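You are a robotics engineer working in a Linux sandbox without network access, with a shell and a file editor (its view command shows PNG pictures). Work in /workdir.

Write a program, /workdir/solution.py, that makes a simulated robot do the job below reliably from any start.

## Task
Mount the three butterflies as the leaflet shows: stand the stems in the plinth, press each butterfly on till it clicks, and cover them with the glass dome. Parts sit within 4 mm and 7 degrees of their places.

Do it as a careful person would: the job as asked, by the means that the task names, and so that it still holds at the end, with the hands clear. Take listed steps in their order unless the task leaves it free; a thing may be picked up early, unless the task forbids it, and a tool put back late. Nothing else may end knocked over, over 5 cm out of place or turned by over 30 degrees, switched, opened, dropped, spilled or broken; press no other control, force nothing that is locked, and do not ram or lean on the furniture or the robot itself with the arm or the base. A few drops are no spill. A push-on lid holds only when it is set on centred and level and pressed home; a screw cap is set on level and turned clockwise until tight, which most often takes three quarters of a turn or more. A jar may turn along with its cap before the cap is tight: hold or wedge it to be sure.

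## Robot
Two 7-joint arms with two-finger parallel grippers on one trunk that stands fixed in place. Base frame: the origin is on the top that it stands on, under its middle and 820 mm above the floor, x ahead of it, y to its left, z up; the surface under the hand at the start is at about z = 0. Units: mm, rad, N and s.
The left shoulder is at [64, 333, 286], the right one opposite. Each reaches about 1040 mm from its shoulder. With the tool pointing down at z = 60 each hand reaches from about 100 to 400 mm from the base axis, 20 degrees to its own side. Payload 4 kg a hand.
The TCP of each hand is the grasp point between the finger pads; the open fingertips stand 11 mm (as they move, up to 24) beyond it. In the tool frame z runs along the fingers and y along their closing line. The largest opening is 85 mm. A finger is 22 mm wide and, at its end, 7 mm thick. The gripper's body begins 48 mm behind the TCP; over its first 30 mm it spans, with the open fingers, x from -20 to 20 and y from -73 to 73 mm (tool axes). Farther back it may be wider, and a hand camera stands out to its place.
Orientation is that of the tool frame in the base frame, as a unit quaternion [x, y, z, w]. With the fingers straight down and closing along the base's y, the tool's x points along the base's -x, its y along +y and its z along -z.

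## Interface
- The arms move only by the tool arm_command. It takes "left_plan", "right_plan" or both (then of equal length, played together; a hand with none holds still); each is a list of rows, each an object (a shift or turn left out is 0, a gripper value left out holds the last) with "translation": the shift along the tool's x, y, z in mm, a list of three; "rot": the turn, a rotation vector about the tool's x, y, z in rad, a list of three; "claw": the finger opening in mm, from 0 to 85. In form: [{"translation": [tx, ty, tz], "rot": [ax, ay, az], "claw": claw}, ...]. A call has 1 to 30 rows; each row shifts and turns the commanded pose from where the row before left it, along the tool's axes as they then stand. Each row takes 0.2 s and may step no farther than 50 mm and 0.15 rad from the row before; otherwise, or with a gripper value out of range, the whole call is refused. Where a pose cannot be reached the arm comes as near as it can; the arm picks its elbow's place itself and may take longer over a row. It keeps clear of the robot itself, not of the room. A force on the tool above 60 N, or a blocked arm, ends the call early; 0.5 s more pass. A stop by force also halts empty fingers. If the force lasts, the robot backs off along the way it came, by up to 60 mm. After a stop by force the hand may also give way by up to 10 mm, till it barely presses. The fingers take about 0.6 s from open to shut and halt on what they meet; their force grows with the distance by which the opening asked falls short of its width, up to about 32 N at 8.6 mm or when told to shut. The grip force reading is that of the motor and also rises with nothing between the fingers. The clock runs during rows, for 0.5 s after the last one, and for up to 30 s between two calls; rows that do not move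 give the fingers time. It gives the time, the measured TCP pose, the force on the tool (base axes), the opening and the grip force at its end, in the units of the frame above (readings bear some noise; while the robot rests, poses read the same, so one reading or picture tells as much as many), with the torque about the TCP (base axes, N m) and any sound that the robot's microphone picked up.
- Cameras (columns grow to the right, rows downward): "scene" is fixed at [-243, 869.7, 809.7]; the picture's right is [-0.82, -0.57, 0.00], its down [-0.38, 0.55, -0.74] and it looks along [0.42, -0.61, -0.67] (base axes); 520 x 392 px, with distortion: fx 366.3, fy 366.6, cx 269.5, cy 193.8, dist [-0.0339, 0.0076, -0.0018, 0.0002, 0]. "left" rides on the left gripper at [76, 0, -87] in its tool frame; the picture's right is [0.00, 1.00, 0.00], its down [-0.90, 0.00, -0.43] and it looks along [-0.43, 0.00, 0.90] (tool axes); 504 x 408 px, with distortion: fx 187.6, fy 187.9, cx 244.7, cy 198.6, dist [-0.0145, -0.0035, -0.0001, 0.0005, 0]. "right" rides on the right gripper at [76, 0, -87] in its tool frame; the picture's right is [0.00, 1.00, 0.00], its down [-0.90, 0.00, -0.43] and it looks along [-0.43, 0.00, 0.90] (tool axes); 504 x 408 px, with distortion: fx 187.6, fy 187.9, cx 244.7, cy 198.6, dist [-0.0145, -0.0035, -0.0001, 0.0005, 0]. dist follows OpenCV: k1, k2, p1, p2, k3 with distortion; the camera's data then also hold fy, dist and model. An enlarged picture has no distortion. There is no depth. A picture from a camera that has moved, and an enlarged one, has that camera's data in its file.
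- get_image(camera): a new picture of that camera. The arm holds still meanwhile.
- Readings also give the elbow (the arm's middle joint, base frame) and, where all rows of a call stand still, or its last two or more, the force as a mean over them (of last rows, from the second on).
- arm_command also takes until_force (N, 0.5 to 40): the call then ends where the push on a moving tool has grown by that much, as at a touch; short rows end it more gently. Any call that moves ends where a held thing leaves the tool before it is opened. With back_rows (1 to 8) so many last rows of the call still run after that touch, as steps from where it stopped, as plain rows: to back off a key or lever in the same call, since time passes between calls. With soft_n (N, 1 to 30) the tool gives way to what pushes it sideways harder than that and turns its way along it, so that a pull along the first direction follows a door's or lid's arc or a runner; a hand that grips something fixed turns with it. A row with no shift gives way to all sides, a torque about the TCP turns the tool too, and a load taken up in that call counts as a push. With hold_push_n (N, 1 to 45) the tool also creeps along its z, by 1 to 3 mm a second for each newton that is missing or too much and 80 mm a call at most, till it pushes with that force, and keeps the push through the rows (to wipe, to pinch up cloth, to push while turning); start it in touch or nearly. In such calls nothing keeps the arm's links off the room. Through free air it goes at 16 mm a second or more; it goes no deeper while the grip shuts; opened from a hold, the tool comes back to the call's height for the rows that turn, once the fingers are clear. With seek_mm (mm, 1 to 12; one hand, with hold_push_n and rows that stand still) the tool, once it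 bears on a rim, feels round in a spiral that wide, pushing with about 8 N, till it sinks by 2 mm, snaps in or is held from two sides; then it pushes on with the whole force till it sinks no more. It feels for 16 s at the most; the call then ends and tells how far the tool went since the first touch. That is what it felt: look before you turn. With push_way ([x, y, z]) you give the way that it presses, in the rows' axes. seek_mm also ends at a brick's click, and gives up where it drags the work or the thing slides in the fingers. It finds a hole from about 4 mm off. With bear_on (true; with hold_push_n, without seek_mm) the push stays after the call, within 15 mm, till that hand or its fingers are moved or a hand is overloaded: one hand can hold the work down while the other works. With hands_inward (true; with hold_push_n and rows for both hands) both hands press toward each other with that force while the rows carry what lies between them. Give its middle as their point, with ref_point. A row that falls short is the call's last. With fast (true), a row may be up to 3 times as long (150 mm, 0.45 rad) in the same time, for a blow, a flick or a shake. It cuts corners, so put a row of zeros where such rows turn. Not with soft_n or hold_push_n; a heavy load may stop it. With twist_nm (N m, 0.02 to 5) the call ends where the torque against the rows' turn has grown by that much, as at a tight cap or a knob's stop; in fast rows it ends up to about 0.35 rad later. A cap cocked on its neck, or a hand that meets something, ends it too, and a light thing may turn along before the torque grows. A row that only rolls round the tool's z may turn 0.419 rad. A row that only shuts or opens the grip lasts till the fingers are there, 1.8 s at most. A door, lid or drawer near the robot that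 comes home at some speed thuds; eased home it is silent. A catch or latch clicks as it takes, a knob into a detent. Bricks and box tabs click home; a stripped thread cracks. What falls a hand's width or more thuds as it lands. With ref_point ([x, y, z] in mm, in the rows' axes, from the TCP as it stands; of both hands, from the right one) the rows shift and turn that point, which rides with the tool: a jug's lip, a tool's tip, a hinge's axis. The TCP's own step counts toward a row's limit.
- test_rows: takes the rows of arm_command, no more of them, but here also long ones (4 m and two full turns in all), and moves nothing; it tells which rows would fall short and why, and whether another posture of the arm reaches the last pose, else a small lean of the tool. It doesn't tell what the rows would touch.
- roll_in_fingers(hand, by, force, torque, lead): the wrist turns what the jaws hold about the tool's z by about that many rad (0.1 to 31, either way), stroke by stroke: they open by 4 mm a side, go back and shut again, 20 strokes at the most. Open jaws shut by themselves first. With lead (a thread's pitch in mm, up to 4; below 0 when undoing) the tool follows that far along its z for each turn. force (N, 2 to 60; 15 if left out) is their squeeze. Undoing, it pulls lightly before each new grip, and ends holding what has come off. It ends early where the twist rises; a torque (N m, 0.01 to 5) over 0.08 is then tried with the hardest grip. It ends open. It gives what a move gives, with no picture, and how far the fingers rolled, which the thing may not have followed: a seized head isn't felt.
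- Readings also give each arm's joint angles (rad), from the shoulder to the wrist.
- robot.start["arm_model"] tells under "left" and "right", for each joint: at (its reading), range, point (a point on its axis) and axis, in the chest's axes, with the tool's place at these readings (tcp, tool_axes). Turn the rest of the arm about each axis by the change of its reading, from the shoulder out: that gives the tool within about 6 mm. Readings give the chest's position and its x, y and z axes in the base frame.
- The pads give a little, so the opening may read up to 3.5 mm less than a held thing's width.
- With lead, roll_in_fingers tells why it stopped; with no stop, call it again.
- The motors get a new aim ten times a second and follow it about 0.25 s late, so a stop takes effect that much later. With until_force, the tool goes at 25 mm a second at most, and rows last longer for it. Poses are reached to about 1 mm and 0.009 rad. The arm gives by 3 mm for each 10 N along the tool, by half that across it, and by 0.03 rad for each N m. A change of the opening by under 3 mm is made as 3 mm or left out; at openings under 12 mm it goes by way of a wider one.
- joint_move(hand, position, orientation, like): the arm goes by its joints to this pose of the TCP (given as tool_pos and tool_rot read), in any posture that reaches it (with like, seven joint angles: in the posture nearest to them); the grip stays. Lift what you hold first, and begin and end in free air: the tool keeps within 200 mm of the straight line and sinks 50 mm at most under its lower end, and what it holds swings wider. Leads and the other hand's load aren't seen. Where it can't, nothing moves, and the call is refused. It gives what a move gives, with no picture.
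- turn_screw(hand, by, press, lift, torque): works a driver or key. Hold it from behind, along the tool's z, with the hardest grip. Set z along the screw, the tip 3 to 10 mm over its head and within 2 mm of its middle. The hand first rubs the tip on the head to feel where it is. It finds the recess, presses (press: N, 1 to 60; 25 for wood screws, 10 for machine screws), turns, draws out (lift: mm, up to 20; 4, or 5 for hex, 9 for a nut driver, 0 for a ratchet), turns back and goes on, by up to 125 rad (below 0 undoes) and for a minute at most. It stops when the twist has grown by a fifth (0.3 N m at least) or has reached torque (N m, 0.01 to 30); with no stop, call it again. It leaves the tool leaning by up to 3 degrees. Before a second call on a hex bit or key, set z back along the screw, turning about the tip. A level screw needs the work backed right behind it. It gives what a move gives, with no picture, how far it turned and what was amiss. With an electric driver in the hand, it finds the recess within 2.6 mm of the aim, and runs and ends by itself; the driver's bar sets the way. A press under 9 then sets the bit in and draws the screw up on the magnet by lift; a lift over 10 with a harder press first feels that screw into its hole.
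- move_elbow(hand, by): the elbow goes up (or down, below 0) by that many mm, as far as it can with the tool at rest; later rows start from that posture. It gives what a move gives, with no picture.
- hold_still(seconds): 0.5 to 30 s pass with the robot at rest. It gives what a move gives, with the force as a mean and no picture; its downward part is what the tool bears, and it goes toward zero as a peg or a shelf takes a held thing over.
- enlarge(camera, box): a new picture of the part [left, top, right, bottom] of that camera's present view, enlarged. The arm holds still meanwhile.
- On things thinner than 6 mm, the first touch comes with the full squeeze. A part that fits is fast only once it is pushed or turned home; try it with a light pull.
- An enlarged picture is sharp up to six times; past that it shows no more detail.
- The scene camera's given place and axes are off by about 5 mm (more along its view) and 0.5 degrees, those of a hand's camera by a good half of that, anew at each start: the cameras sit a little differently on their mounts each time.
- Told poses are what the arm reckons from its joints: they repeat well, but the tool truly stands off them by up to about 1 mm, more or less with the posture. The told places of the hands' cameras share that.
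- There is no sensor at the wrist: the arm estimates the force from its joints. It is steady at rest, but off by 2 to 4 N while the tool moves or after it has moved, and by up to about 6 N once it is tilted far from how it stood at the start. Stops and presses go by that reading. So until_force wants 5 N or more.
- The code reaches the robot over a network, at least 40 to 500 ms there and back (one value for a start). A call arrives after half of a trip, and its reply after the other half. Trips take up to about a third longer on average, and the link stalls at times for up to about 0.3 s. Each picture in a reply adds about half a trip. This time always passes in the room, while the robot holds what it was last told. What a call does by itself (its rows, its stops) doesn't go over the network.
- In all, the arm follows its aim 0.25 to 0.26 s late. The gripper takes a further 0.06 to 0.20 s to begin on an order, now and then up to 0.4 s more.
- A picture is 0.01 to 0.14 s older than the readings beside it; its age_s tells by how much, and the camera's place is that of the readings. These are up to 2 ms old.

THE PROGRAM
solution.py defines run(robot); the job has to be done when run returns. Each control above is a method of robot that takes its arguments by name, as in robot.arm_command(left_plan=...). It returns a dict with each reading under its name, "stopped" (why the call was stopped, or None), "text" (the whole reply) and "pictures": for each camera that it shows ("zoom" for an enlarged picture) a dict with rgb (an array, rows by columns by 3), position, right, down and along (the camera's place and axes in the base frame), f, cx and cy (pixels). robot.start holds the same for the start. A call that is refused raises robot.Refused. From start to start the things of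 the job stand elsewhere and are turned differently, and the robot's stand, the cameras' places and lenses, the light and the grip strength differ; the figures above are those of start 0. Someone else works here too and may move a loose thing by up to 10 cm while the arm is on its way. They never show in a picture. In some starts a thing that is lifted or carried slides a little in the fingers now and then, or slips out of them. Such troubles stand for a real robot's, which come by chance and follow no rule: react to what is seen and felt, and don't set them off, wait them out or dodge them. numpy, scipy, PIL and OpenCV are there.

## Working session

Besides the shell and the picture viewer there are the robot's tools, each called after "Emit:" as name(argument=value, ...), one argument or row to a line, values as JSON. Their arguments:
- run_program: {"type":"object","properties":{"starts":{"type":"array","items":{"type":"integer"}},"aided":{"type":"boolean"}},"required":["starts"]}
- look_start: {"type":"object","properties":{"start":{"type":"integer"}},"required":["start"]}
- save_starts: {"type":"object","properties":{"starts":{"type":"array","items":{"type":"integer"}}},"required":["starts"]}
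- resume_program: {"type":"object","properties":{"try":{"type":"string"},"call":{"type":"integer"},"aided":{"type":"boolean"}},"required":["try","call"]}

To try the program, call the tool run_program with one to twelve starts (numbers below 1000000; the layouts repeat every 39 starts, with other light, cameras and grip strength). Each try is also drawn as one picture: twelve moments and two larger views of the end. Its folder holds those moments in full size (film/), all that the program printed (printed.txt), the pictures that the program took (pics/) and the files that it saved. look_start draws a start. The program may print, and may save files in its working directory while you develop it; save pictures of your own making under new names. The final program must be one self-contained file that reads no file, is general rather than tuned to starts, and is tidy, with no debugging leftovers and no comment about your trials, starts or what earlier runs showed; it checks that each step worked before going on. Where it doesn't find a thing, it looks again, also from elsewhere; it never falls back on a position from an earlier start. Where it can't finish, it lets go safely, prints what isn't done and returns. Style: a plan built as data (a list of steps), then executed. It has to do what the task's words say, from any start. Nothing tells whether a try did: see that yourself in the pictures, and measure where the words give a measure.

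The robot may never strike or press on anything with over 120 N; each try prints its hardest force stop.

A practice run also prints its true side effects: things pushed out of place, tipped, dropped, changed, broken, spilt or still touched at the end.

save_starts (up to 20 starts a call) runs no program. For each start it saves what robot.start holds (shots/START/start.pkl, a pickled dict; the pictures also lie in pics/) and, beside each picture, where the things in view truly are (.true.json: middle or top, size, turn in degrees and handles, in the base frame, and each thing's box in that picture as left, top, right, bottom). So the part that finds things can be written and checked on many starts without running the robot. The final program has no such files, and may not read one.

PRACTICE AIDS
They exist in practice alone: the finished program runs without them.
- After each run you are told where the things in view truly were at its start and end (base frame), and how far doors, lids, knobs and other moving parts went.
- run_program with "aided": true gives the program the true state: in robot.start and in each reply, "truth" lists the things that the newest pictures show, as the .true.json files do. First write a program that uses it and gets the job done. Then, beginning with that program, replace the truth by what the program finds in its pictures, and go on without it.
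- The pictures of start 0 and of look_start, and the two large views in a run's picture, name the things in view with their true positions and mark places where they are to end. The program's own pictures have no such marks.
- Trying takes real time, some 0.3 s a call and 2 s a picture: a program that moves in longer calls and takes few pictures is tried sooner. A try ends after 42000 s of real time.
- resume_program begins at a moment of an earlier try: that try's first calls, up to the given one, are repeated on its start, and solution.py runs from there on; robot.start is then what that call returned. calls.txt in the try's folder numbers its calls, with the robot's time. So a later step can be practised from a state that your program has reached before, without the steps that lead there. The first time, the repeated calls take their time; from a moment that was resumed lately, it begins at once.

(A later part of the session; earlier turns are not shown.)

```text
truly, at the end (base frame, mm): long brass stem middle [346.0, -305.0, 67.0], turned -90.0 degrees; medium brass stem middle [314.0, -288.0, 52.0], turned -119.0 degrees; short brass stem middle [315.0, -323.0, 37.0], turned 75.0 degrees; glass dome middle [325.0, -306.0, 114.0], turned -10.0 degrees; blue enamel butterfly middle [346.0, -305.0, 131.0], turned 89.0 degrees; orange enamel butterfly middle [314.0, -288.0, 101.0], turned 89.0 degrees; yellow enamel butterfly middle [315.0, -323.0, 71.0], turned -90.0 degrees; lavender oil bottle pump middle [399.0, -715.0, 157.0], slid to -0.0 (shut 0.0, open 14.0); hair dryer switch middle [363.0, 263.0, 48.0], turned to -0.0 degrees (shut 0.0, open 50.0); roller heater lid middle [534.0, 215.0, 102.0], turned to -0.0 degrees (shut 0.0, open 95.0); hair dryer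 middle [345.0, 230.0, 36.0], turned -90.0 degrees; curling wand switch middle [285.0, -530.0, 44.0], turned to -0.0 degrees (shut 0.0, open 50.0); lavender oil bottle middle [405.0, -715.0, 67.0], turned -90.0 degrees; curling wand middle [290.0, -630.0, 18.0], turned -90.0 degrees; roller heater switch middle [465.0, 140.0, 28.0], turned to -0.0 degrees (shut 0.0, open 50.0); oil diffuser lid middle [540.0, -700.0, 108.0], turned to -0.0 degrees (shut 0.0, open 100.0)
truly, parts that move: lavender oil bottle pump slides from 0 (shut) to 14 (open) mm: -0 at the start, -0 to -0 on the way, -0 at the end; oil diffuser lid turns from 0 (shut) to 100 (open) degrees: -0 at the start, -0 to -0 on the way, -0 at the end; diffuser button slides from 0 (shut) to 3 (open) mm: -0 at the start, -0 to -0 on the way, -0 at the end; curling wand switch turns from 0 (shut) to 50 (open) degrees: -0 at the start, -0 to -0 on the way, -0 at the end; wax heat dial turns from 0 (shut) to 140 (open) degrees: 0 at the start, 0 to 0 on the way, 0 at the end; nail lamp button slides from 0 (shut) to 3 (open) mm: -0 at the start, -0 to -0 on the way, -0 at the end; make-up lamp switch turns from 0 (shut) to 50 (open) degrees: 50 at the start, 50 to 50 on the way, 50 at the end; roller heater switch turns from 0 (shut) to 50 (open) degrees: -0 at the start, -0 to -0 on the way, -0 at the end

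start 165: the program ran to its end; ended at 1051 s after 587 calls; force stops 0; side effects: none; picture: runs/034_start165/film.png
truly, at the start (base frame, mm): long brass stem middle [365.0, -203.0, 65.0], turned -90.0 degrees; medium brass stem middle [289.0, -203.0, 50.0], turned -90.0 degrees; short brass stem middle [256.0, -182.0, 31.0], turned 75.0 degrees; glass dome middle [298.0, -74.0, 98.0], turned -166.0 degrees; blue enamel butterfly middle [250.0, -439.0, 14.0], turned -119.0 degrees; orange enamel butterfly middle [347.0, -421.0, 38.0], turned -90.0 degrees; yellow enamel butterfly middle [305.0, -421.0, 38.0], turned -90.0 degrees; nail lamp plug middle [668.0, -150.0, 260.0], turned -90.0 degrees; battery charger plug middle [668.0, -505.0, 260.0], turned -90.0 degrees; wax warmer plug middle [668.0, 50.0, 260.0], turned -90.0 degrees; lavender oil bottle pump middle [399.0, -715.0, 157.0], slid to -0.0 (shut 0.0, open 14.0); make-up lamp switch middle [668.0, -240.0, 375.0], turned to 50.0 degrees (shut 0.0, open 50.0); curling wand plug middle [668.0, -440.0, 260.0], turned -90.0 degrees; oil diffuser plug middle [668.0, -640.0, 260.0], turned -90.0 degrees; toothbrush charger plug middle [668.0, -350.0, 260.0], turned -90.0 degrees; oil diffuser lid middle [540.0, -700.0, 108.0], turned to -0.0 degrees (shut 0.0, open 100.0)
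truly, at the end (base frame, mm): long brass stem middle [346.0, -306.0, 67.0], turned -90.0 degrees; medium brass stem middle [315.0, -288.0, 52.0], turned -24.0 degrees; short brass stem middle [315.0, -323.0, 37.0], turned 90.0 degrees; glass dome middle [325.0, -304.0, 114.0], turned -165.0 degrees; blue enamel butterfly middle [346.0, -306.0, 131.0], turned -91.0 degrees; orange enamel butterfly middle [315.0, -288.0, 101.0], turned -90.0 degrees; yellow enamel butterfly middle [315.0, -323.0, 71.0], turned -90.0 degrees; lavender oil bottle pump middle [399.0, -715.0, 157.0], slid to -0.0 (shut 0.0, open 14.0); hair dryer switch middle [363.0, 263.0, 48.0], turned to -0.0 degrees (shut 0.0, open 50.0); roller heater lid middle [534.0, 215.0, 102.0], turned to -0.0 degrees (shut 0.0, open 95.0); hair dryer middle [345.0, 230.0, 36.0], turned -90.0 degrees; curling wand switch middle [285.0, -530.0, 44.0], turned to -0.0 degrees (shut 0.0, open 50.0); lavender oil bottle middle [405.0, -715.0, 67.0], turned -90.0 degrees; curling wand middle [290.0, -630.0, 18.0], turned -90.0 degrees; roller heater switch middle [465.0, 140.0, 28.0], turned to -0.0 degrees (shut 0.0, open 50.0); oil diffuser lid middle [540.0, -700.0, 108.0], turned to -0.0 degrees (shut 0.0, open 100.0)
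truly, parts that move: lavender oil bottle pump slides from 0 (shut) to 14 (open) mm: -0 at the start, -0 to -0 on the way, -0 at the end; make-up lamp switch turns from 0 (shut) to 50 (open) degrees: 50 at the start, 50 to 50 on the way, 50 at the end; oil diffuser lid turns from 0 (shut) to 100 (open) degrees: -0 at the start, -0 to -0 on the way, -0 at the end; wax heat dial turns from 0 (shut) to 140 (open) degrees: 0 at the start, 0 to 0 on the way, 0 at the end; curling wand switch turns from 0 (shut) to 50 (open) degrees: -0 at the start, -0 to -0 on the way, -0 at the end; nail lamp button slides from 0 (shut) to 3 (open) mm: -0 at the start, -0 to -0 on the way, -0 at the end; roller heater switch turns from 0 (shut) to 50 (open) degrees: -0 at the start, -0 to -0 on the way, -0 at the end; roller heater lid turns from 0 (shut) to 95 (open) degrees: -0 at the start, -0 to -0 on the way, -0 at the end

start 167: the program ran to its end; ended at 1203 s after 644 calls; force stops 0; side effects: none; picture: runs/034_start167/film.png
truly, at the start (base frame, mm): long brass stem middle [315.0, -203.0, 65.0], turned -90.0 degrees; medium brass stem middle [239.0, -203.0, 50.0], turned -90.0 degrees; short brass stem middle [305.0, -28.0, 23.0], turned 153.0 degrees; glass dome middle [213.0, -118.0, 98.0], turned -5.0 degrees; blue enamel butterfly middle [194.0, -203.0, 13.0], turned 0.0 degrees; orange enamel butterfly middle [297.0, -421.0, 38.0], turned -90.0 degrees; yellow enamel butterfly middle [255.0, -421.0, 38.0], turned -90.0 degrees; lavender oil bottle pump middle [349.0, -715.0, 157.0], slid to -0.0 (shut 0.0, open 14.0); oil diffuser lid middle [490.0, -700.0, 108.0], turned to -0.0 degrees (shut 0.0, open 100.0); oil diffuser plug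 middle [618.0, -640.0, 260.0], turned -90.0 degrees; wax heat dial middle [387.0, -10.0, 40.0], turned to 0.0 degrees (shut 0.0, open 140.0); lavender oil bottle middle [355.0, -715.0, 67.0], turned -90.0 degrees; battery charger plug middle [618.0, -505.0, 260.0], turned -90.0 degrees; wax warmer middle [475.0, -10.0, 38.0], turned -90.0 degrees; wax warmer plug middle [618.0, 50.0, 260.0], turned -90.0 degrees; nail lamp plug middle [618.0, -150.0, 260.0], turned -90.0 degrees
truly, at the end (base frame, mm): long brass stem middle [296.0, -307.0, 67.0], turned -90.0 degrees; medium brass stem middle [264.0, -288.0, 52.0], turned 121.0 degrees; short brass stem middle [302.0, 212.0, 7.0], turned 85.0 degrees; glass dome middle [213.0, -118.0, 98.0], turned -5.0 degrees; blue enamel butterfly middle [194.0, -203.0, 13.0], turned 0.0 degrees; orange enamel butterfly middle [297.0, -421.0, 38.0], turned -90.0 degrees; yellow enamel butterfly middle [255.0, -421.0, 38.0], turned -90.0 degrees; lavender oil bottle pump middle [349.0, -715.0, 157.0], slid to -0.0 (shut 0.0, open 14.0); hair dryer switch middle [313.0, 263.0, 48.0], turned to -0.0 degrees (shut 0.0, open 50.0); roller heater lid middle [484.0, 215.0, 102.0], turned to -0.0 degrees (shut 0.0, open 95.0); hair dryer middle [295.0, 230.0, 36.0], turned -90.0 degrees; curling wand switch middle [235.0, -530.0, 44.0], turned to -0.0 degrees (shut 0.0, open 50.0); lavender oil bottle middle [355.0, -715.0, 67.0], turned -90.0 degrees; curling wand middle [240.0, -630.0, 18.0], turned -90.0 degrees; roller heater switch middle [415.0, 140.0, 28.0], turned to -0.0 degrees (shut 0.0, open 50.0); oil diffuser lid middle [490.0, -700.0, 108.0], turned to -0.0 degrees (shut 0.0, open 100.0)
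truly, parts that move: lavender oil bottle pump slides from 0 (shut) to 14 (open) mm: -0 at the start, -0 to -0 on the way, -0 at the end; oil diffuser lid turns from 0 (shut) to 100 (open) degrees: -0 at the start, -0 to -0 on the way, -0 at the end; wax heat dial turns from 0 (shut) to 140 (open) degrees: 0 at the start, 0 to 0 on the way, 0 at the end; diffuser button slides from 0 (shut) to 3 (open) mm: -0 at the start, -0 to -0 on the way, -0 at the end; sprung minus contact slides from 0 (shut) to 4 (open) mm: -0 at the start, -0 to -0 on the way, -0 at the end; curling wand switch turns from 0 (shut) to 50 (open) degrees: -0 at the start, -0 to -0 on the way, -0 at the end; nail lamp button slides from 0 (shut) to 3 (open) mm: -0 at the start, -0 to -0 on the way, -0 at the end; roller heater switch turns from 0 (shut) to 50 (open) degrees: -0 at the start, -0 to -0 on the way, -0 at the end

start 170: the program ran to its end; ended at 582 s after 403 calls; force stops 0; side effects: none; picture: runs/034_start170/film.png
truly, at the start (base frame, mm): long brass stem middle [315.0, -203.0, 65.0], turned -90.0 degrees; medium brass stem middle [239.0, -203.0, 50.0], turned -90.0 degrees; short brass stem middle [277.0, -203.0, 35.0], turned -90.0 degrees; glass dome middle [239.0, -108.0, 98.0], turned -58.0 degrees; blue enamel butterfly middle [197.0, -398.0, 13.0], turned 180.0 degrees; orange enamel butterfly middle [297.0, -421.0, 38.0], turned -90.0 degrees; yellow enamel butterfly middle [255.0, -421.0, 38.0], turned -90.0 degrees; nail lamp plug middle [618.0, -150.0, 260.0], turned -90.0 degrees; wax warmer plug middle [618.0, 50.0, 260.0], turned -90.0 degrees; lavender oil bottle pump middle [349.0, -715.0, 157.0], slid to -0.0 (shut 0.0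, open 14.0); oil diffuser plug middle [618.0, -640.0, 260.0], turned -90.0 degrees; battery charger plug middle [618.0, -505.0, 260.0], turned -90.0 degrees; oil diffuser lid middle [490.0, -700.0, 108.0], turned to -0.0 degrees (shut 0.0, open 100.0); nail lamp cord middle [603.0, -142.0, 81.0]; curling wand plug middle [618.0, -440.0, 260.0], turned -90.0 degrees; wax warmer cord middle [604.0, 61.0, 83.0]
truly, at the end (base frame, mm): long brass stem middle [295.0, -305.0, 67.0], turned -90.0 degrees; medium brass stem middle [264.0, -287.0, 52.0], turned -30.0 degrees; short brass stem middle [265.0, -323.0, 37.0], turned 149.0 degrees; glass dome middle [275.0, -305.0, 114.0], turned -60.0 degrees; blue enamel butterfly middle [295.0, -305.0, 131.0], turned -90.0 degrees; orange enamel butterfly middle [264.0, -287.0, 101.0], turned -90.0 degrees; yellow enamel butterfly middle [265.0, -323.0, 71.0], turned -90.0 degrees; lavender oil bottle pump middle [349.0, -715.0, 157.0], slid to -0.0 (shut 0.0, open 14.0); hair dryer switch middle [313.0, 263.0, 48.0], turned to -0.0 degrees (shut 0.0, open 50.0); roller heater lid middle [484.0, 215.0, 102.0], turned to -0.0 degrees (shut 0.0, open 95.0); hair dryer middle [295.0, 230.0, 36.0], turned -90.0 degrees; curling wand switch middle [235.0, -530.0, 44.0], turned to -0.0 degrees (shut 0.0, open 50.0); lavender oil bottle middle [355.0, -715.0, 67.0], turned -90.0 degrees; curling wand middle [240.0, -630.0, 18.0], turned -90.0 degrees; roller heater switch middle [415.0, 140.0, 28.0], turned to -0.0 degrees (shut 0.0, open 50.0); oil diffuser lid middle [490.0, -700.0, 108.0], turned to -0.0 degrees (shut 0.0, open 100.0)
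truly, parts that move: lavender oil bottle pump slides from 0 (shut) to 14 (open) mm: -0 at the start, -0 to -0 on the way, -0 at the end; oil diffuser lid turns from 0 (shut) to 100 (open) degrees: -0 at the start, -0 to -0 on the way, -0 at the end; wax heat dial turns from 0 (shut) to 140 (open) degrees: 0 at the start, 0 to 0 on the way, 0 at the end; sprung minus contact slides from 0 (shut) to 4 (open) mm: -0 at the start, -0 to -0 on the way, -0 at the end; curling wand switch turns from 0 (shut) to 50 (open) degrees: -0 at the start, -0 to -0 on the way, -0 at the end; nail lamp button slides from 0 (shut) to 3 (open) mm: -0 at the start, -0 to -0 on the way, -0 at the end; roller heater switch turns from 0 (shut) to 50 (open) degrees: -0 at the start, -0 to -0 on the way, -0 at the end; roller heater lid turns from 0 (shut) to 95 (open) degrees: -0 at the start, -0 to -0 on the way, -0 at the end

start 171: the program ran to its end; ended at 778 s after 436 calls; force stops 0; side effects: none; picture: runs/034_start171/film.png
truly, at the start (base frame, mm): long brass stem middle [315.0, -203.0, 65.0], turned -90.0 degrees; medium brass stem middle [239.0, -203.0, 50.0], turned -90.0 degrees; short brass stem middle [325.0, -94.0, 31.0], turned 125.0 degrees; glass dome middle [215.0, -28.0, 95.0], turned -84.0 degrees; blue enamel butterfly middle [213.0, -421.0, 38.0], turned -90.0 degrees; orange enamel butterfly middle [365.0, -310.0, 12.0], turned 95.0 degrees; yellow enamel butterfly middle [255.0, -421.0, 38.0], turned -90.0 degrees; wax warmer plug middle [618.0, 50.0, 260.0], turned -90.0 degrees; nail lamp plug middle [618.0, -150.0, 260.0], turned -90.0 degrees; perfume bottle middle [539.0, -533.0, 515.0], turned -92.0 degrees; perfume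 bottle middle [543.0, -466.0, 517.0], turned -98.0 degrees; lavender oil bottle pump middle [349.0, -715.0, 157.0], slid to -0.0 (shut 0.0, open 14.0); battery charger plug middle [618.0, -505.0, 260.0], turned -90.0 degrees; oil diffuser plug middle [618.0, -640.0, 260.0], turned -90.0 degrees; curling wand plug middle [618.0, -440.0, 260.0], turned -90.0 degrees; ring box middle [550.0, -371.0, 497.0], turned -88.0 degrees
truly, at the end (base frame, mm): long brass stem middle [297.0, -306.0, 67.0], turned -90.0 degrees; medium brass stem middle [266.0, -287.0, 52.0], turned -120.0 degrees; short brass stem middle [265.0, -324.0, 37.0], turned -157.0 degrees; glass dome middle [275.0, -307.0, 114.0], turned -84.0 degrees; blue enamel butterfly middle [297.0, -306.0, 131.0], turned -91.0 degrees; orange enamel butterfly middle [266.0, -288.0, 101.0], turned 90.0 degrees; yellow enamel butterfly middle [265.0, -324.0, 71.0], turned -90.0 degrees; lavender oil bottle pump middle [349.0, -715.0, 157.0], slid to -0.0 (shut 0.0, open 14.0); hair dryer switch middle [313.0, 263.0, 48.0], turned to -0.0 degrees (shut 0.0, open 50.0); roller heater lid middle [484.0, 215.0, 102.0], turned to -0.0 degrees (shut 0.0, open 95.0); hair dryer middle [295.0, 230.0, 36.0], turned -90.0 degrees; curling wand switch middle [235.0, -530.0, 44.0], turned to -0.0 degrees (shut 0.0, open 50.0); lavender oil bottle middle [355.0, -715.0, 67.0], turned -90.0 degrees; curling wand middle [240.0, -630.0, 18.0], turned -90.0 degrees; roller heater switch middle [415.0, 140.0, 28.0], turned to -0.0 degrees (shut 0.0, open 50.0); oil diffuser lid middle [490.0, -700.0, 108.0], turned to -0.0 degrees (shut 0.0, open 100.0)
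truly, parts that move: lavender oil bottle pump slides from 0 (shut) to 14 (open) mm: -0 at the start, -0 to -0 on the way, -0 at the end; wax heat dial turns from 0 (shut) to 140 (open) degrees: 0 at the start, 0 to 0 on the way, 0 at the end; ring box lid turns from 0 (shut) to 115 (open) degrees: -0 at the start, -0 to -0 on the way, -0 at the end; curling wand switch turns from 0 (shut) to 50 (open) degrees: -0 at the start, -0 to -0 on the way, -0 at the end; oil diffuser lid turns from 0 (shut) to 100 (open) degrees: -0 at the start, -0 to -0 on the way, -0 at the end; nail lamp button slides from 0 (shut) to 3 (open) mm: -0 at the start, -0 to -0 on the way, -0 at the end; roller heater switch turns from 0 (shut) to 50 (open) degrees: -0 at the start, -0 to -0 on the way, -0 at the end; roller heater lid turns from 0 (shut) to 95 (open) degrees: -0 at the start, -0 to -0 on the way, -0 at the end

start 173: the program ran to its end; ended at 826 s after 434 calls; force stops 0; side effects: none; picture: runs/034_start173/film.png
truly, at the start (base frame, mm): long brass stem middle [315.0, -203.0, 65.0], turned -90.0 degrees; medium brass stem middle [239.0, -203.0, 50.0], turned -90.0 degrees; short brass stem middle [301.0, -55.0, 31.0], turned 7.0 degrees; glass dome middle [206.0, -94.0, 98.0], turned 171.0 degrees; blue enamel butterfly middle [213.0, -421.0, 38.0], turned -90.0 degrees; orange enamel butterfly middle [355.0, -200.0, 13.0], turned 153.0 degrees; yellow enamel butterfly middle [255.0, -421.0, 38.0], turned -90.0 degrees; curling wand plug middle [618.0, -440.0, 260.0], turned -90.0 degrees; battery charger plug middle [618.0, -505.0, 260.0], turned -90.0 degrees; wax heat dial middle [387.0, -10.0, 40.0], turned to 0.0 degrees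 (shut 0.0, open 140.0); toothbrush charger plug middle [618.0, -350.0, 260.0], turned -90.0 degrees; wax warmer middle [475.0, -10.0, 38.0], turned -90.0 degrees; wax warmer plug middle [618.0, 50.0, 260.0], turned -90.0 degrees; nail lamp plug middle [618.0, -150.0, 260.0], turned -90.0 degrees; oil diffuser plug middle [618.0, -640.0, 260.0], turned -90.0 degrees; make-up lamp switch middle [618.0, -240.0, 375.0], turned to 50.0 degrees (shut 0.0, open 50.0)
truly, at the end (base frame, mm): long brass stem middle [296.0, -306.0, 67.0], turned -89.0 degrees; medium brass stem middle [265.0, -287.0, 52.0], turned -90.0 degrees; short brass stem middle [265.0, -323.0, 37.0], turned -135.0 degrees; glass dome middle [274.0, -305.0, 114.0], turned 166.0 degrees; blue enamel butterfly middle [296.0, -306.0, 131.0], turned -89.0 degrees; orange enamel butterfly middle [265.0, -287.0, 101.0], turned -90.0 degrees; yellow enamel butterfly middle [265.0, -323.0, 71.0], turned -90.0 degrees; lavender oil bottle pump middle [349.0, -715.0, 157.0], slid to -0.0 (shut 0.0, open 14.0); hair dryer switch middle [313.0, 263.0, 48.0], turned to -0.0 degrees (shut 0.0, open 50.0); roller heater lid middle [484.0, 215.0, 102.0], turned to -0.0 degrees (shut 0.0, open 95.0); hair dryer middle [295.0, 230.0, 36.0], turned -90.0 degrees; curling wand switch middle [235.0, -530.0, 44.0], turned to -0.0 degrees (shut 0.0, open 50.0); lavender oil bottle middle [355.0, -715.0, 67.0], turned -90.0 degrees; curling wand middle [240.0, -630.0, 18.0], turned -90.0 degrees; roller heater switch middle [415.0, 140.0, 28.0], turned to -0.0 degrees (shut 0.0, open 50.0); oil diffuser lid middle [490.0, -700.0, 108.0], turned to -0.0 degrees (shut 0.0, open 100.0)
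truly, parts that move: wax heat dial turns from 0 (shut) to 140 (open) degrees: 0 at the start, 0 to 0 on the way, 0 at the end; make-up lamp switch turns from 0 (shut) to 50 (open) degrees: 50 at the start, 50 to 50 on the way, 50 at the end; nail lamp button slides from 0 (shut) to 3 (open) mm: -0 at the start, -0 to -0 on the way, -0 at the end; lavender oil bottle pump slides from 0 (shut) to 14 (open) mm: -0 at the start, -0 to -0 on the way, -0 at the end; curling wand switch turns from 0 (shut) to 50 (open) degrees: -0 at the start, -0 to -0 on the way, -0 at the end; oil diffuser lid turns from 0 (shut) to 100 (open) degrees: -0 at the start, -0 to -0 on the way, -0 at the end; roller heater switch turns from 0 (shut) to 50 (open) degrees: -0 at the start, -0 to -0 on the way, -0 at the end; roller heater lid turns from 0 (shut) to 95 (open) degrees: -0 at the start, -0 to -0 on the way, -0 at the end

start 178: the program ran to its end; ended at 1074 s after 584 calls; force stops 1, the hardest at 60 N; side effects: none; picture: runs/034_start178/film.png
truly, at the start (base frame, mm): long brass stem middle [315.0, -203.0, 65.0], turned -90.0 degrees; medium brass stem middle [239.0, -203.0, 50.0], turned -90.0 degrees; short brass stem middle [299.0, -128.0, 31.0], turned 7.0 degrees; glass dome middle [204.0, -60.0, 95.0], turned 170.0 degrees; blue enamel butterfly middle [196.0, -410.0, 15.0], turned 164.0 degrees; orange enamel butterfly middle [297.0, -421.0, 38.0], turned -90.0 degrees; yellow enamel butterfly middle [255.0, -421.0, 38.0], turned -90.0 degrees; lavender oil bottle pump middle [349.0, -715.0, 157.0], slid to -0.0 (shut 0.0, open 14.0); oil diffuser lid middle [490.0, -700.0, 108.0], turned to -0.0 degrees (shut 0.0, open 100.0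); oil diffuser plug middle [618.0, -640.0, 260.0], turned -90.0 degrees; wax warmer plug middle [618.0, 50.0, 260.0], turned -90.0 degrees; battery charger plug middle [618.0, -505.0, 260.0], turned -90.0 degrees; nail lamp plug middle [618.0, -150.0, 260.0], turned -90.0 degrees; lavender oil bottle middle [355.0, -715.0, 67.0], turned -90.0 degrees; diffuser button middle [418.0, -700.0, 21.0], slid to -0.0 (shut 0.0, open 3.0); oil diffuser cord middle [603.0, -629.0, 83.0]
truly, at the end (base frame, mm): long brass stem middle [296.0, -305.0, 67.0], turned -89.0 degrees; medium brass stem middle [264.0, -288.0, 52.0], turned -120.0 degrees; short brass stem middle [264.0, -324.0, 37.0], turned 55.0 degrees; glass dome middle [275.0, -305.0, 114.0], turned 169.0 degrees; blue enamel butterfly middle [296.0, -305.0, 131.0], turned 89.0 degrees; orange enamel butterfly middle [264.0, -288.0, 101.0], turned -89.0 degrees; yellow enamel butterfly middle [264.0, -324.0, 71.0], turned -90.0 degrees; lavender oil bottle pump middle [349.0, -715.0, 157.0], slid to -0.0 (shut 0.0, open 14.0); hair dryer switch middle [313.0, 263.0, 48.0], turned to -0.0 degrees (shut 0.0, open 50.0); roller heater lid middle [484.0, 215.0, 102.0], turned to -0.0 degrees (shut 0.0, open 95.0); hair dryer middle [295.0, 230.0, 36.0], turned -90.0 degrees; curling wand switch middle [235.0, -530.0, 44.0], turned to -0.0 degrees (shut 0.0, open 50.0); lavender oil bottle middle [355.0, -715.0, 67.0], turned -90.0 degrees; curling wand middle [240.0, -630.0, 18.0], turned -90.0 degrees; roller heater switch middle [415.0, 140.0, 28.0], turned to -0.0 degrees (shut 0.0, open 50.0); oil diffuser lid middle [490.0, -700.0, 108.0], turned to -0.0 degrees (shut 0.0, open 100.0)
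truly, parts that move: lavender oil bottle pump slides from 0 (shut) to 14 (open) mm: -0 at the start, -0 to -0 on the way, -0 at the end; oil diffuser lid turns from 0 (shut) to 100 (open) degrees: -0 at the start, -0 to -0 on the way, -0 at the end; diffuser button slides from 0 (shut) to 3 (open) mm: -0 at the start, -0 to -0 on the way, -0 at the end; wax heat dial turns from 0 (shut) to 140 (open) degrees: 0 at the start, 0 to 0 on the way, 0 at the end; curling wand switch turns from 0 (shut) to 50 (open) degrees: -0 at the start, -0 to -0 on the way, -0 at the end; nail lamp button slides from 0 (shut) to 3 (open) mm: -0 at the start, -0 to -0 on the way, -0 at the end; roller heater switch turns from 0 (shut) to 50 (open) degrees: -0 at the start, -0 to -0 on the way, -0 at the end; roller heater lid turns from 0 (shut) to 95 (open) degrees: -0 at the start, -0 to -0 on the way, -0 at the end

start 181: the program ran to its end; ended at 620 s after 415 calls; force stops 0; side effects: none; picture: runs/034_start181/film.png
truly, at the start (base frame, mm): long brass stem middle [315.0, -203.0, 65.0], turned -90.0 degrees; medium brass stem middle [239.0, -203.0, 50.0], turned -90.0 degrees; short brass stem middle [289.0, -20.0, 23.0], turned 162.0 degrees; glass dome middle [200.0, -110.0, 98.0], turned 75.0 degrees; blue enamel butterfly middle [358.0, -153.0, 12.0], turned 66.0 degrees; orange enamel butterfly middle [297.0, -421.0, 38.0], turned -90.0 degrees; yellow enamel butterfly middle [255.0, -421.0, 38.0], turned -90.0 degrees; wax warmer plug middle [618.0, 50.0, 260.0], turned -90.0 degrees; nail lamp plug middle [618.0, -150.0, 260.0], turned -90.0 degrees; battery charger plug middle [618.0, -505.0, 260.0], turned -90.0 degrees; curling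 wand plug middle [618.0, -440.0, 260.0], turned -90.0 degrees; ring box middle [550.0, -371.0, 497.0], turned -88.0 degrees; toothbrush charger plug middle [618.0, -350.0, 260.0], turned -90.0 degrees; lavender oil bottle pump middle [349.0, -715.0, 157.0], slid to -0.0 (shut 0.0, open 14.0); curling wand cord middle [500.0, -447.0, 49.0]; battery charger cord middle [599.0, -489.0, 86.0]
truly, at the end (base frame, mm): long brass stem middle [297.0, -306.0, 67.0], turned -90.0 degrees; medium brass stem middle [264.0, -287.0, 52.0], turned -75.0 degrees; short brass stem middle [265.0, -325.0, 37.0], turned -154.0 degrees; glass dome middle [276.0, -306.0, 114.0], turned 74.0 degrees; blue enamel butterfly middle [297.0, -306.0, 131.0], turned -91.0 degrees; orange enamel butterfly middle [264.0, -287.0, 101.0], turned 89.0 degrees; yellow enamel butterfly middle [265.0, -325.0, 71.0], turned -90.0 degrees; lavender oil bottle pump middle [349.0, -715.0, 157.0], slid to -0.0 (shut 0.0, open 14.0); hair dryer switch middle [313.0, 263.0, 48.0], turned to -0.0 degrees (shut 0.0, open 50.0); roller heater lid middle [484.0, 215.0, 102.0], turned to -0.0 degrees (shut 0.0, open 95.0); hair dryer middle [295.0, 230.0, 36.0], turned -90.0 degrees; curling wand switch middle [235.0, -530.0, 44.0], turned to -0.0 degrees (shut 0.0, open 50.0); lavender oil bottle middle [355.0, -715.0, 67.0], turned -90.0 degrees; curling wand middle [240.0, -630.0, 18.0], turned -90.0 degrees; roller heater switch middle [415.0, 140.0, 28.0], turned to -0.0 degrees (shut 0.0, open 50.0); oil diffuser lid middle [490.0, -700.0, 108.0], turned to -0.0 degrees (shut 0.0, open 100.0)
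truly, parts that move: lavender oil bottle pump slides from 0 (shut) to 14 (open) mm: -0 at the start, -0 to -0 on the way, -0 at the end; wax heat dial turns from 0 (shut) to 140 (open) degrees: 0 at the start, 0 to 0 on the way, 0 at the end; curling wand switch turns from 0 (shut) to 50 (open) degrees: -0 at the start, -0 to -0 on the way, -0 at the end; oil diffuser lid turns from 0 (shut) to 100 (open) degrees: -0 at the start, -0 to -0 on the way, -0 at the end; nail lamp button slides from 0 (shut) to 3 (open) mm: -0 at the start, -0 to -0 on the way, -0 at the end; roller heater switch turns from 0 (shut) to 50 (open) degrees: -0 at the start, -0 to -0 on the way, -0 at the end; roller heater lid turns from 0 (shut) to 95 (open) degrees: -0 at the start, -0 to -0 on the way, -0 at the end; hair dryer switch turns from 0 (shut) to 50 (open) degrees: -0 at the start, -0 to -0 on the way, -0 at the end

start 188: the program ran to its end; ended at 728 s after 462 calls; force stops 0; side effects: none; picture: runs/034_start188/film.png
truly, at the start (base frame, mm): long brass stem middle [315.0, -203.0, 65.0], turned -90.0 degrees; medium brass stem middle [239.0, -203.0, 50.0], turned -90.0 degrees; short brass stem middle [346.0, -103.0, 31.0], turned -35.0 degrees; glass dome middle [203.0, -59.0, 95.0], turned 158.0 degrees; blue enamel butterfly middle [213.0, -421.0, 38.0], turned -90.0 degrees; orange enamel butterfly middle [297.0, -421.0, 38.0], turned -90.0 degrees; yellow enamel butterfly middle [363.0, -185.0, 12.0], turned 63.0 degrees; lavender oil bottle pump middle [349.0, -715.0, 157.0], slid to -0.0 (shut 0.0, open 14.0); oil diffuser plug middle [618.0, -640.0, 260.0], turned -90.0 degrees; wax warmer plug middle [618.0, 50.0, 260.0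], turned -90.0 degrees; nail lamp plug middle [618.0, -150.0, 260.0], turned -90.0 degrees; oil diffuser lid middle [490.0, -700.0, 108.0], turned to -0.0 degrees (shut 0.0, open 100.0); battery charger plug middle [618.0, -505.0, 260.0], turned -90.0 degrees; lavender oil bottle middle [355.0, -715.0, 67.0], turned -90.0 degrees; curling wand plug middle [618.0, -440.0, 260.0], turned -90.0 degrees; diffuser button middle [418.0, -700.0, 21.0], slid to -0.0 (shut 0.0, open 3.0)
truly, at the end (base frame, mm): long brass stem middle [297.0, -306.0, 67.0], turned -90.0 degrees; medium brass stem middle [265.0, -288.0, 52.0], turned -120.0 degrees; short brass stem middle [265.0, -325.0, 37.0], turned 26.0 degrees; glass dome middle [274.0, -305.0, 114.0], turned 159.0 degrees; blue enamel butterfly middle [297.0, -307.0, 131.0], turned -89.0 degrees; orange enamel butterfly middle [265.0, -288.0, 101.0], turned -89.0 degrees; yellow enamel butterfly middle [265.0, -325.0, 71.0], turned 90.0 degrees; lavender oil bottle pump middle [349.0, -715.0, 157.0], slid to -0.0 (shut 0.0, open 14.0); hair dryer switch middle [313.0, 263.0, 48.0], turned to -0.0 degrees (shut 0.0, open 50.0); roller heater lid middle [484.0, 215.0, 102.0], turned to -0.0 degrees (shut 0.0, open 95.0); hair dryer middle [295.0, 230.0, 36.0], turned -90.0 degrees; curling wand switch middle [235.0, -530.0, 44.0], turned to -0.0 degrees (shut 0.0, open 50.0); lavender oil bottle middle [355.0, -715.0, 67.0], turned -90.0 degrees; curling wand middle [240.0, -630.0, 18.0], turned -90.0 degrees; roller heater switch middle [415.0, 140.0, 28.0], turned to -0.0 degrees (shut 0.0, open 50.0); oil diffuser lid middle [490.0, -700.0, 108.0], turned to -0.0 degrees (shut 0.0, open 100.0)
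truly, parts that move: lavender oil bottle pump slides from 0 (shut) to 14 (open) mm: -0 at the start, -0 to -0 on the way, -0 at the end; oil diffuser lid turns from 0 (shut) to 100 (open) degrees: -0 at the start, -0 to -0 on the way, -0 at the end; diffuser button slides from 0 (shut) to 3 (open) mm: -0 at the start, -0 to -0 on the way, -0 at the end; wax heat dial turns from 0 (shut) to 140 (open) degrees: 0 at the start, 0 to 0 on the way, 0 at the end; curling wand switch turns from 0 (shut) to 50 (open) degrees: -0 at the start, -0 to -0 on the way, -0 at the end; nail lamp button slides from 0 (shut) to 3 (open) mm: -0 at the start, -0 to -0 on the way, -0 at the end; roller heater switch turns from 0 (shut) to 50 (open) degrees: -0 at the start, -0 to -0 on the way, -0 at the end; roller heater lid turns from 0 (shut) to 95 (open) degrees: -0 at the start, -0 to -0 on the way, -0 at the end
```

```bash
cd /workdir; ls runs | tail -15; grep -n -i "setback" runs/034_start167/printed.txt | cut -c1-220 | head -30; wc -l runs/034_start167/printed.txt
```

```text
033_start5
033_start7
033_start8
034_start157
034_start158
034_start161
034_start163
034_start165
034_start167
034_start170
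034_start171
034_start173
034_start178
034_start181
034_start188
211:Setback: stopped in row 6 (left hand): the held thing left the tool; the commanded pose is now the measured one
267:Setback: cannot find the short stem
343:Setback: cannot find the short stem
420:Setback: cannot find the short stem
502:Setback: cannot find the short stem
579:Setback: cannot find the short stem
649:Setback: cannot find the short stem
726:Setback: cannot find the short stem
808:Setback: cannot find the short stem
879:Setback: cannot find the short stem
4390 runs/034_start167/printed.txt
```

```bash
cd /workdir; cat src/80_mounting.py
```

```text
# ------------------------------------------------------------------------------------ mounting

HANDY = 8.0    # the merit from which on a way to pick a part up is a good one


def tool_for(hand, place, height=0.0):
    """The tool pose that has the load that high over the place."""
    return nearest_like(place, hand.held).pose @ shift(height * UP) @ inv(hand.load.pose)


def worths(bench, hand, step, *without):
    """How well the hand could mount the part in each of its top grips: 0 at best, -25 for not at all."""
    merits, _ = reach(bench, hand, step.place(bench), top_grips(step.part), step.hovers[0], *without)
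    return np.maximum(merits / 2 - 10, -25)


def best_pick(bench, step, body, *without):
    """The merit, hand, tool pose and kind of grip of the best way to pick the part up for mounting."""
    is_lying, choices = tilt(body.pose) > 45 and body.name != "dome", []
    for hand in bench.hands:
        worth = worths(bench, bench.other(hand) if is_lying else hand, step, *without)
        for grips in side_grips(body.name) if is_lying else [top_grips(body.name)]:
            merits, poses = reach(bench, hand, body, grips, step.hovers[0], *without)
            merits += max(worth.max(), -5) if is_lying else worth
            choices.append((merits.max(), hand, poses[merits.argmax()], grips))
    return max(choices, key=lambda choice: choice[0])


def pick(bench, step):
    """Take hold of the step's part; the dome is put aside first if it is in the way."""
    body = bench.things[step.part]
    merit, hand, pose, grips = best_pick(bench, step, body)
    if merit < HANDY and body.name != "dome" and best_pick(bench, step, body, "dome")[0] > merit + 4:
        put_aside(bench, pick_up(bench, STEP_OF["dome"]))
        merit, hand, pose, grips = best_pick(bench, step, body)
    if tilt(body.pose) > 45 and (merit == -np.inf or merit < HANDY and bench.retries % 3 == 2):
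        if nudge(bench, body, lambda pushed: best_pick(bench, step, pushed)[0]):
            raise Setback(f"the {body.name} had to be pushed clear")
    if merit == -np.inf:
        raise Setback(f"neither hand can get at the {body.name}")
    bench.stand_by(bench.other(hand))
    take(bench, hand, body, pose, grips)
    return hand


def pick_up(bench, step):
    hand = pick(bench, step)
    hand.move(shift(step.hovers[0] * UP) @ hand.pose, 6.0)
    return hand


def put_aside(bench, hand):
    """Put the load where it is easy to pick up again, and see how it has settled."""
    name = hand.load.name
    put_down(bench, hand, lambda place: best_pick(bench, STEP_OF[name], place)[0] > HANDY)
    result = refit(bench, bench.things[name], close_ups(bench, bench.things[name]), 2.0)
    if result.quality < SURE:
        raise Setback(f"the {name} has not stayed where it was put")
    bench.things[name] = result.body


def fetch(bench, step):
    """Bring the part over its place, changing hands or grip till it is held in a way that fits there."""
    for _ in range(6):
        hand = bench.holder(step.part) or pick_up(bench, step)
        (merit,), (pose,) = reach(bench, hand, step.place(bench), present_grip(hand), step.hovers[0])
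        if merit > -np.inf:
            bench.stand_by(bench.other(hand))
            hover = (step.seat(bench).pose @ shift(step.hovers[0] * UP) @ inv(step.place(bench).pose)) @ pose
            bench.travel(hand, hover)
            return hand
        is_held_from_the_side = hand.load.pose[2, 2] > -0.7
        if not (is_held_from_the_side and hand_over(bench, hand, worths(bench, bench.other(hand), step))):
            put_aside(bench, hand)
    raise Setback(f"no grip on the {step.part} fits its place")


def display(bench, step):
    """Points all over the plinth, what stands on it, and the step's part."""
    names = ["plinth", step.part] + [earlier.part for earlier in PLAN[:PLAN.index(step)]]
    return np.vstack([bench.body(name).bounds(5) for name in names])


def fit_held(bench, hand, views):
    """Measure the load; if it is not as it was taken, it may have slid down or swung between the pads."""
    pivot, scenery = hand.pose @ shift(0, 0, fingertip(hand.gap) - 8), bench.scenery(hand.load.name)
    result = fit(hand.held, [2, 1, 2, 1.5, 3, 2], views, scenery, pivot)
    if result.quality > SURE + 0.05:
        return result
    slid = [fit(hand.held.moved(shift(-drop * UP)), [5, 1, 4, 1.5, 9, 2], views, scenery, pivot)
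            for drop in range(0, 21, 5)]
    return max([result, *slid], key=lambda result: result.quality)


def gauge(bench, hand, step):
    """Measure the held part and its base, in its hand's camera and from two sides with the other's.

    Tells whether the part was seen in the fingers.
    """
    watcher, held, seat = bench.other(hand), hand.held, step.seat(bench)
    size = held.shape.solids[0].half[0]
    mating = [cylinder(size, 0, 14).moved(held.pose), cylinder(size, step.depth - 8, step.depth + 1).moved(seat.pose)]
    points, views = np.vstack([solid.skin(max(size, 7)) for solid in mating]), []
    down, back = seat.at(0) - held.at(0), -STAND_OFF * hand.pose[:3, 2]
    for _ in range(2):
        bench.watch(watcher, points, (step.part, step.base, "plinth"), [view.eye[:3, 3] for view in views],
                    (down / 2, down, down + back))
        views.append(bench.view(watcher, display(bench, step)))
    views.append(bench.view(hand, display(bench, step)))
    register(bench, views)
    if step.base in STEMS:
        result = fit_seated(bench, step.base, views)
        if result.quality < SURE:
            raise Setback(f"the {step.base} is not in its hole")
        bench.things[step.base] = result.body
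    result = fit_held(bench, hand, views)
    if result.quality > SURE:
        hand.load = result.body.moved(inv(hand.pose))
    return result.quality > SURE


def slide_home(bench, hand, step):
    """Lower the part along its seat's axis; tells whether it went in."""
    seat = step.seat(bench)
    hand.home_in(tool_for(hand, seat, step.depth + 3))
    for force in (7, 11):
        hand.move(tool_for(hand, seat, -4), 2.0, until_force=force)
        height = (inv(seat.pose) @ hand.held.pose)[2, 3]
        if height < 2.5:
            return True
    return False


def insert(bench, hand, step):
    for height in step.hovers + 3 * step.hovers[-1:]:
        for _ in range(3):
            hand.home_in(tool_for(hand, step.seat(bench), height), 1.5)
            if not gauge(bench, hand, step):
                back_away(bench)
                if hand.load:
                    put_aside(bench, hand)
                raise Setback(f"the {step.part} is not seen in the fingers")
            if hand.off(tool_for(hand, step.seat(bench), height)) < 5:
                break
        if height != step.hovers[-1]:
            hand.home_in(tool_for(hand, step.seat(bench), height), 1.0)
        elif slide_home(bench, hand, step):
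            return
        else:
            hand.move(shift(step.depth * UP) @ hand.pose, 5.0)
    raise Setback(f"the {step.part} does not slide into place")


def straighten(bench, hand, step):
    """Bring a held butterfly upright over its stem's hole, at the height that it has."""
    goal = tool_for(hand, step.place(bench))
    goal[2, 3] += hand.held.at(0)[2] - step.place(bench).at(0)[2]
    hand.home_in(goal, 0.8)


def press(hand, has_clicked):
    """Push down ever harder till the click, along the way the arm gives so that it does not drift.

    Tells whether the part is home: it has clicked, or it bears more than a click takes.
    """
    way = hand.pose[:3, :3].T @ -UP * (1, 1, 2)
    start, idle, pushes, is_home = hand.pose, hand.reading("wrist_force")[2], 0, has_clicked()
    while not is_home and pushes < 22:
        hand.command([{"translation": way.tolist()}])
        pushes, is_home = pushes + 1, has_clicked() or hand.reading("wrist_force")[2] - idle > 48
    sunk = (inv(start) @ hand.pose)[:3, 3] @ way / (way @ way)
    hand.command(2 * [{"translation": (way * min(sunk - pushes, 0) / 2).tolist()}])
    return is_home


def inspect(bench, step):
    """Look at all that is mounted, and make sure of this step and of those before it."""
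    if step.part not in review(bench, [bench.view(hand, display(bench, step)) for hand in bench.hands]):
        raise Setback(f"the {step.part} is not seen in its place")
    for earlier in PLAN[:PLAN.index(step) + 1]:
        if not earlier.is_done(bench):
            raise Setback(f"the {earlier.part} does not sit right")


def mount(bench, step):
    for hand in bench.hands:
        if hand.load and (hand.load.name != step.part or bench.retries > 1):
            put_aside(bench, hand)
    is_on_stem = step.clicks and step.is_seated(bench)
    hand, heard = pick(bench, step) if is_on_stem else fetch(bench, step), len(bench.link.sounds)

    def has_clicked():
        return any(word in sound for sound in bench.link.sounds[heard:] for word in ("snap", "click"))

    if not is_on_stem:
        bench.pressed.discard(step.part)
        insert(bench, hand, step)
    try:
        if is_on_stem:
            gauge(bench, hand, step)
        if step.clicks:
            straighten(bench, hand, step)
            if step.part in bench.pressed or press(hand, has_clicked):
                bench.pressed.add(step.part)
            straighten(bench, hand, step)
    finally:
        let_go(bench, hand)
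    inspect(bench, step)
    bench.stand_by(bench.other(hand))
    for hand in bench.hands:
        hand.misses.clear()


# ------------------------------------------------------------------------------------- running

PATIENCE = 20    # setbacks before the job is given up


def rise(bench, hand):
    """Lift the hand straight up over all that stands on the table, as far as the arm and its room allow."""
    lowest = min(solid.skin(50)[:, 2].min() for solid in (solid.moved(hand.pose) for solid in hand.cargo()))
    way = line(hand.pose, shift(max(TALLEST + AMPLE - lowest, 0) * UP) @ hand.pose)
    overhead = [solid.moved(bench.board) for solid in OVERHEAD] + bench.other(hand).limb()
    count = np.cumprod((hand.ease(way) > -0.1) & (hand.room(way, hand.cargo(), overhead) > 5)).sum()
    if count:
        hand.move(way[count - 1], 10.0)


def back_away(bench):
    """After a setback: forget a load that has gone, and draw the hands out of the work, an empty one first."""
    bench.link.call("hold_still", seconds=0.5)    # fingers that have lost their load may still be shutting
    for hand in bench.hands:
        if hand.gap < 1.5:
            hand.load = None
    for hand in sorted(bench.hands, key=lambda hand: hand.load is not None):
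        with suppress(Setback):
            if not hand.load and hand.room(hand.pose[None], hand.cargo(), bench.scenery())[0] < AMPLE:
                hand.move(backed(hand.pose), 10.0)
            rise(bench, hand)
        with suppress(Setback):
            bench.stand_by(hand)


def run(robot):
    bench, begun = Bench(robot), []
    for _ in range(PATIENCE):
        try:
            survey(bench)
            for step in PLAN:
                if not step.is_done(bench):
                    bench.retries = begun.count(step)
                    begun.append(step)
                    mount(bench, step)
            break
        except Setback as setback:
            print("Setback:", setback)
            bench.doubts += 1
            back_away(bench)
    for hand in bench.hands:
        with suppress(Setback):
            if hand.load:
                put_down(bench, hand)
    with suppress(Setback):
        bench.stand_by(*bench.hands)
    undone = [step.part for step in PLAN if not step.is_done(bench)]
    print("Not mounted: " + ", ".join(undone) if undone else "The butterflies are mounted and covered.")
```

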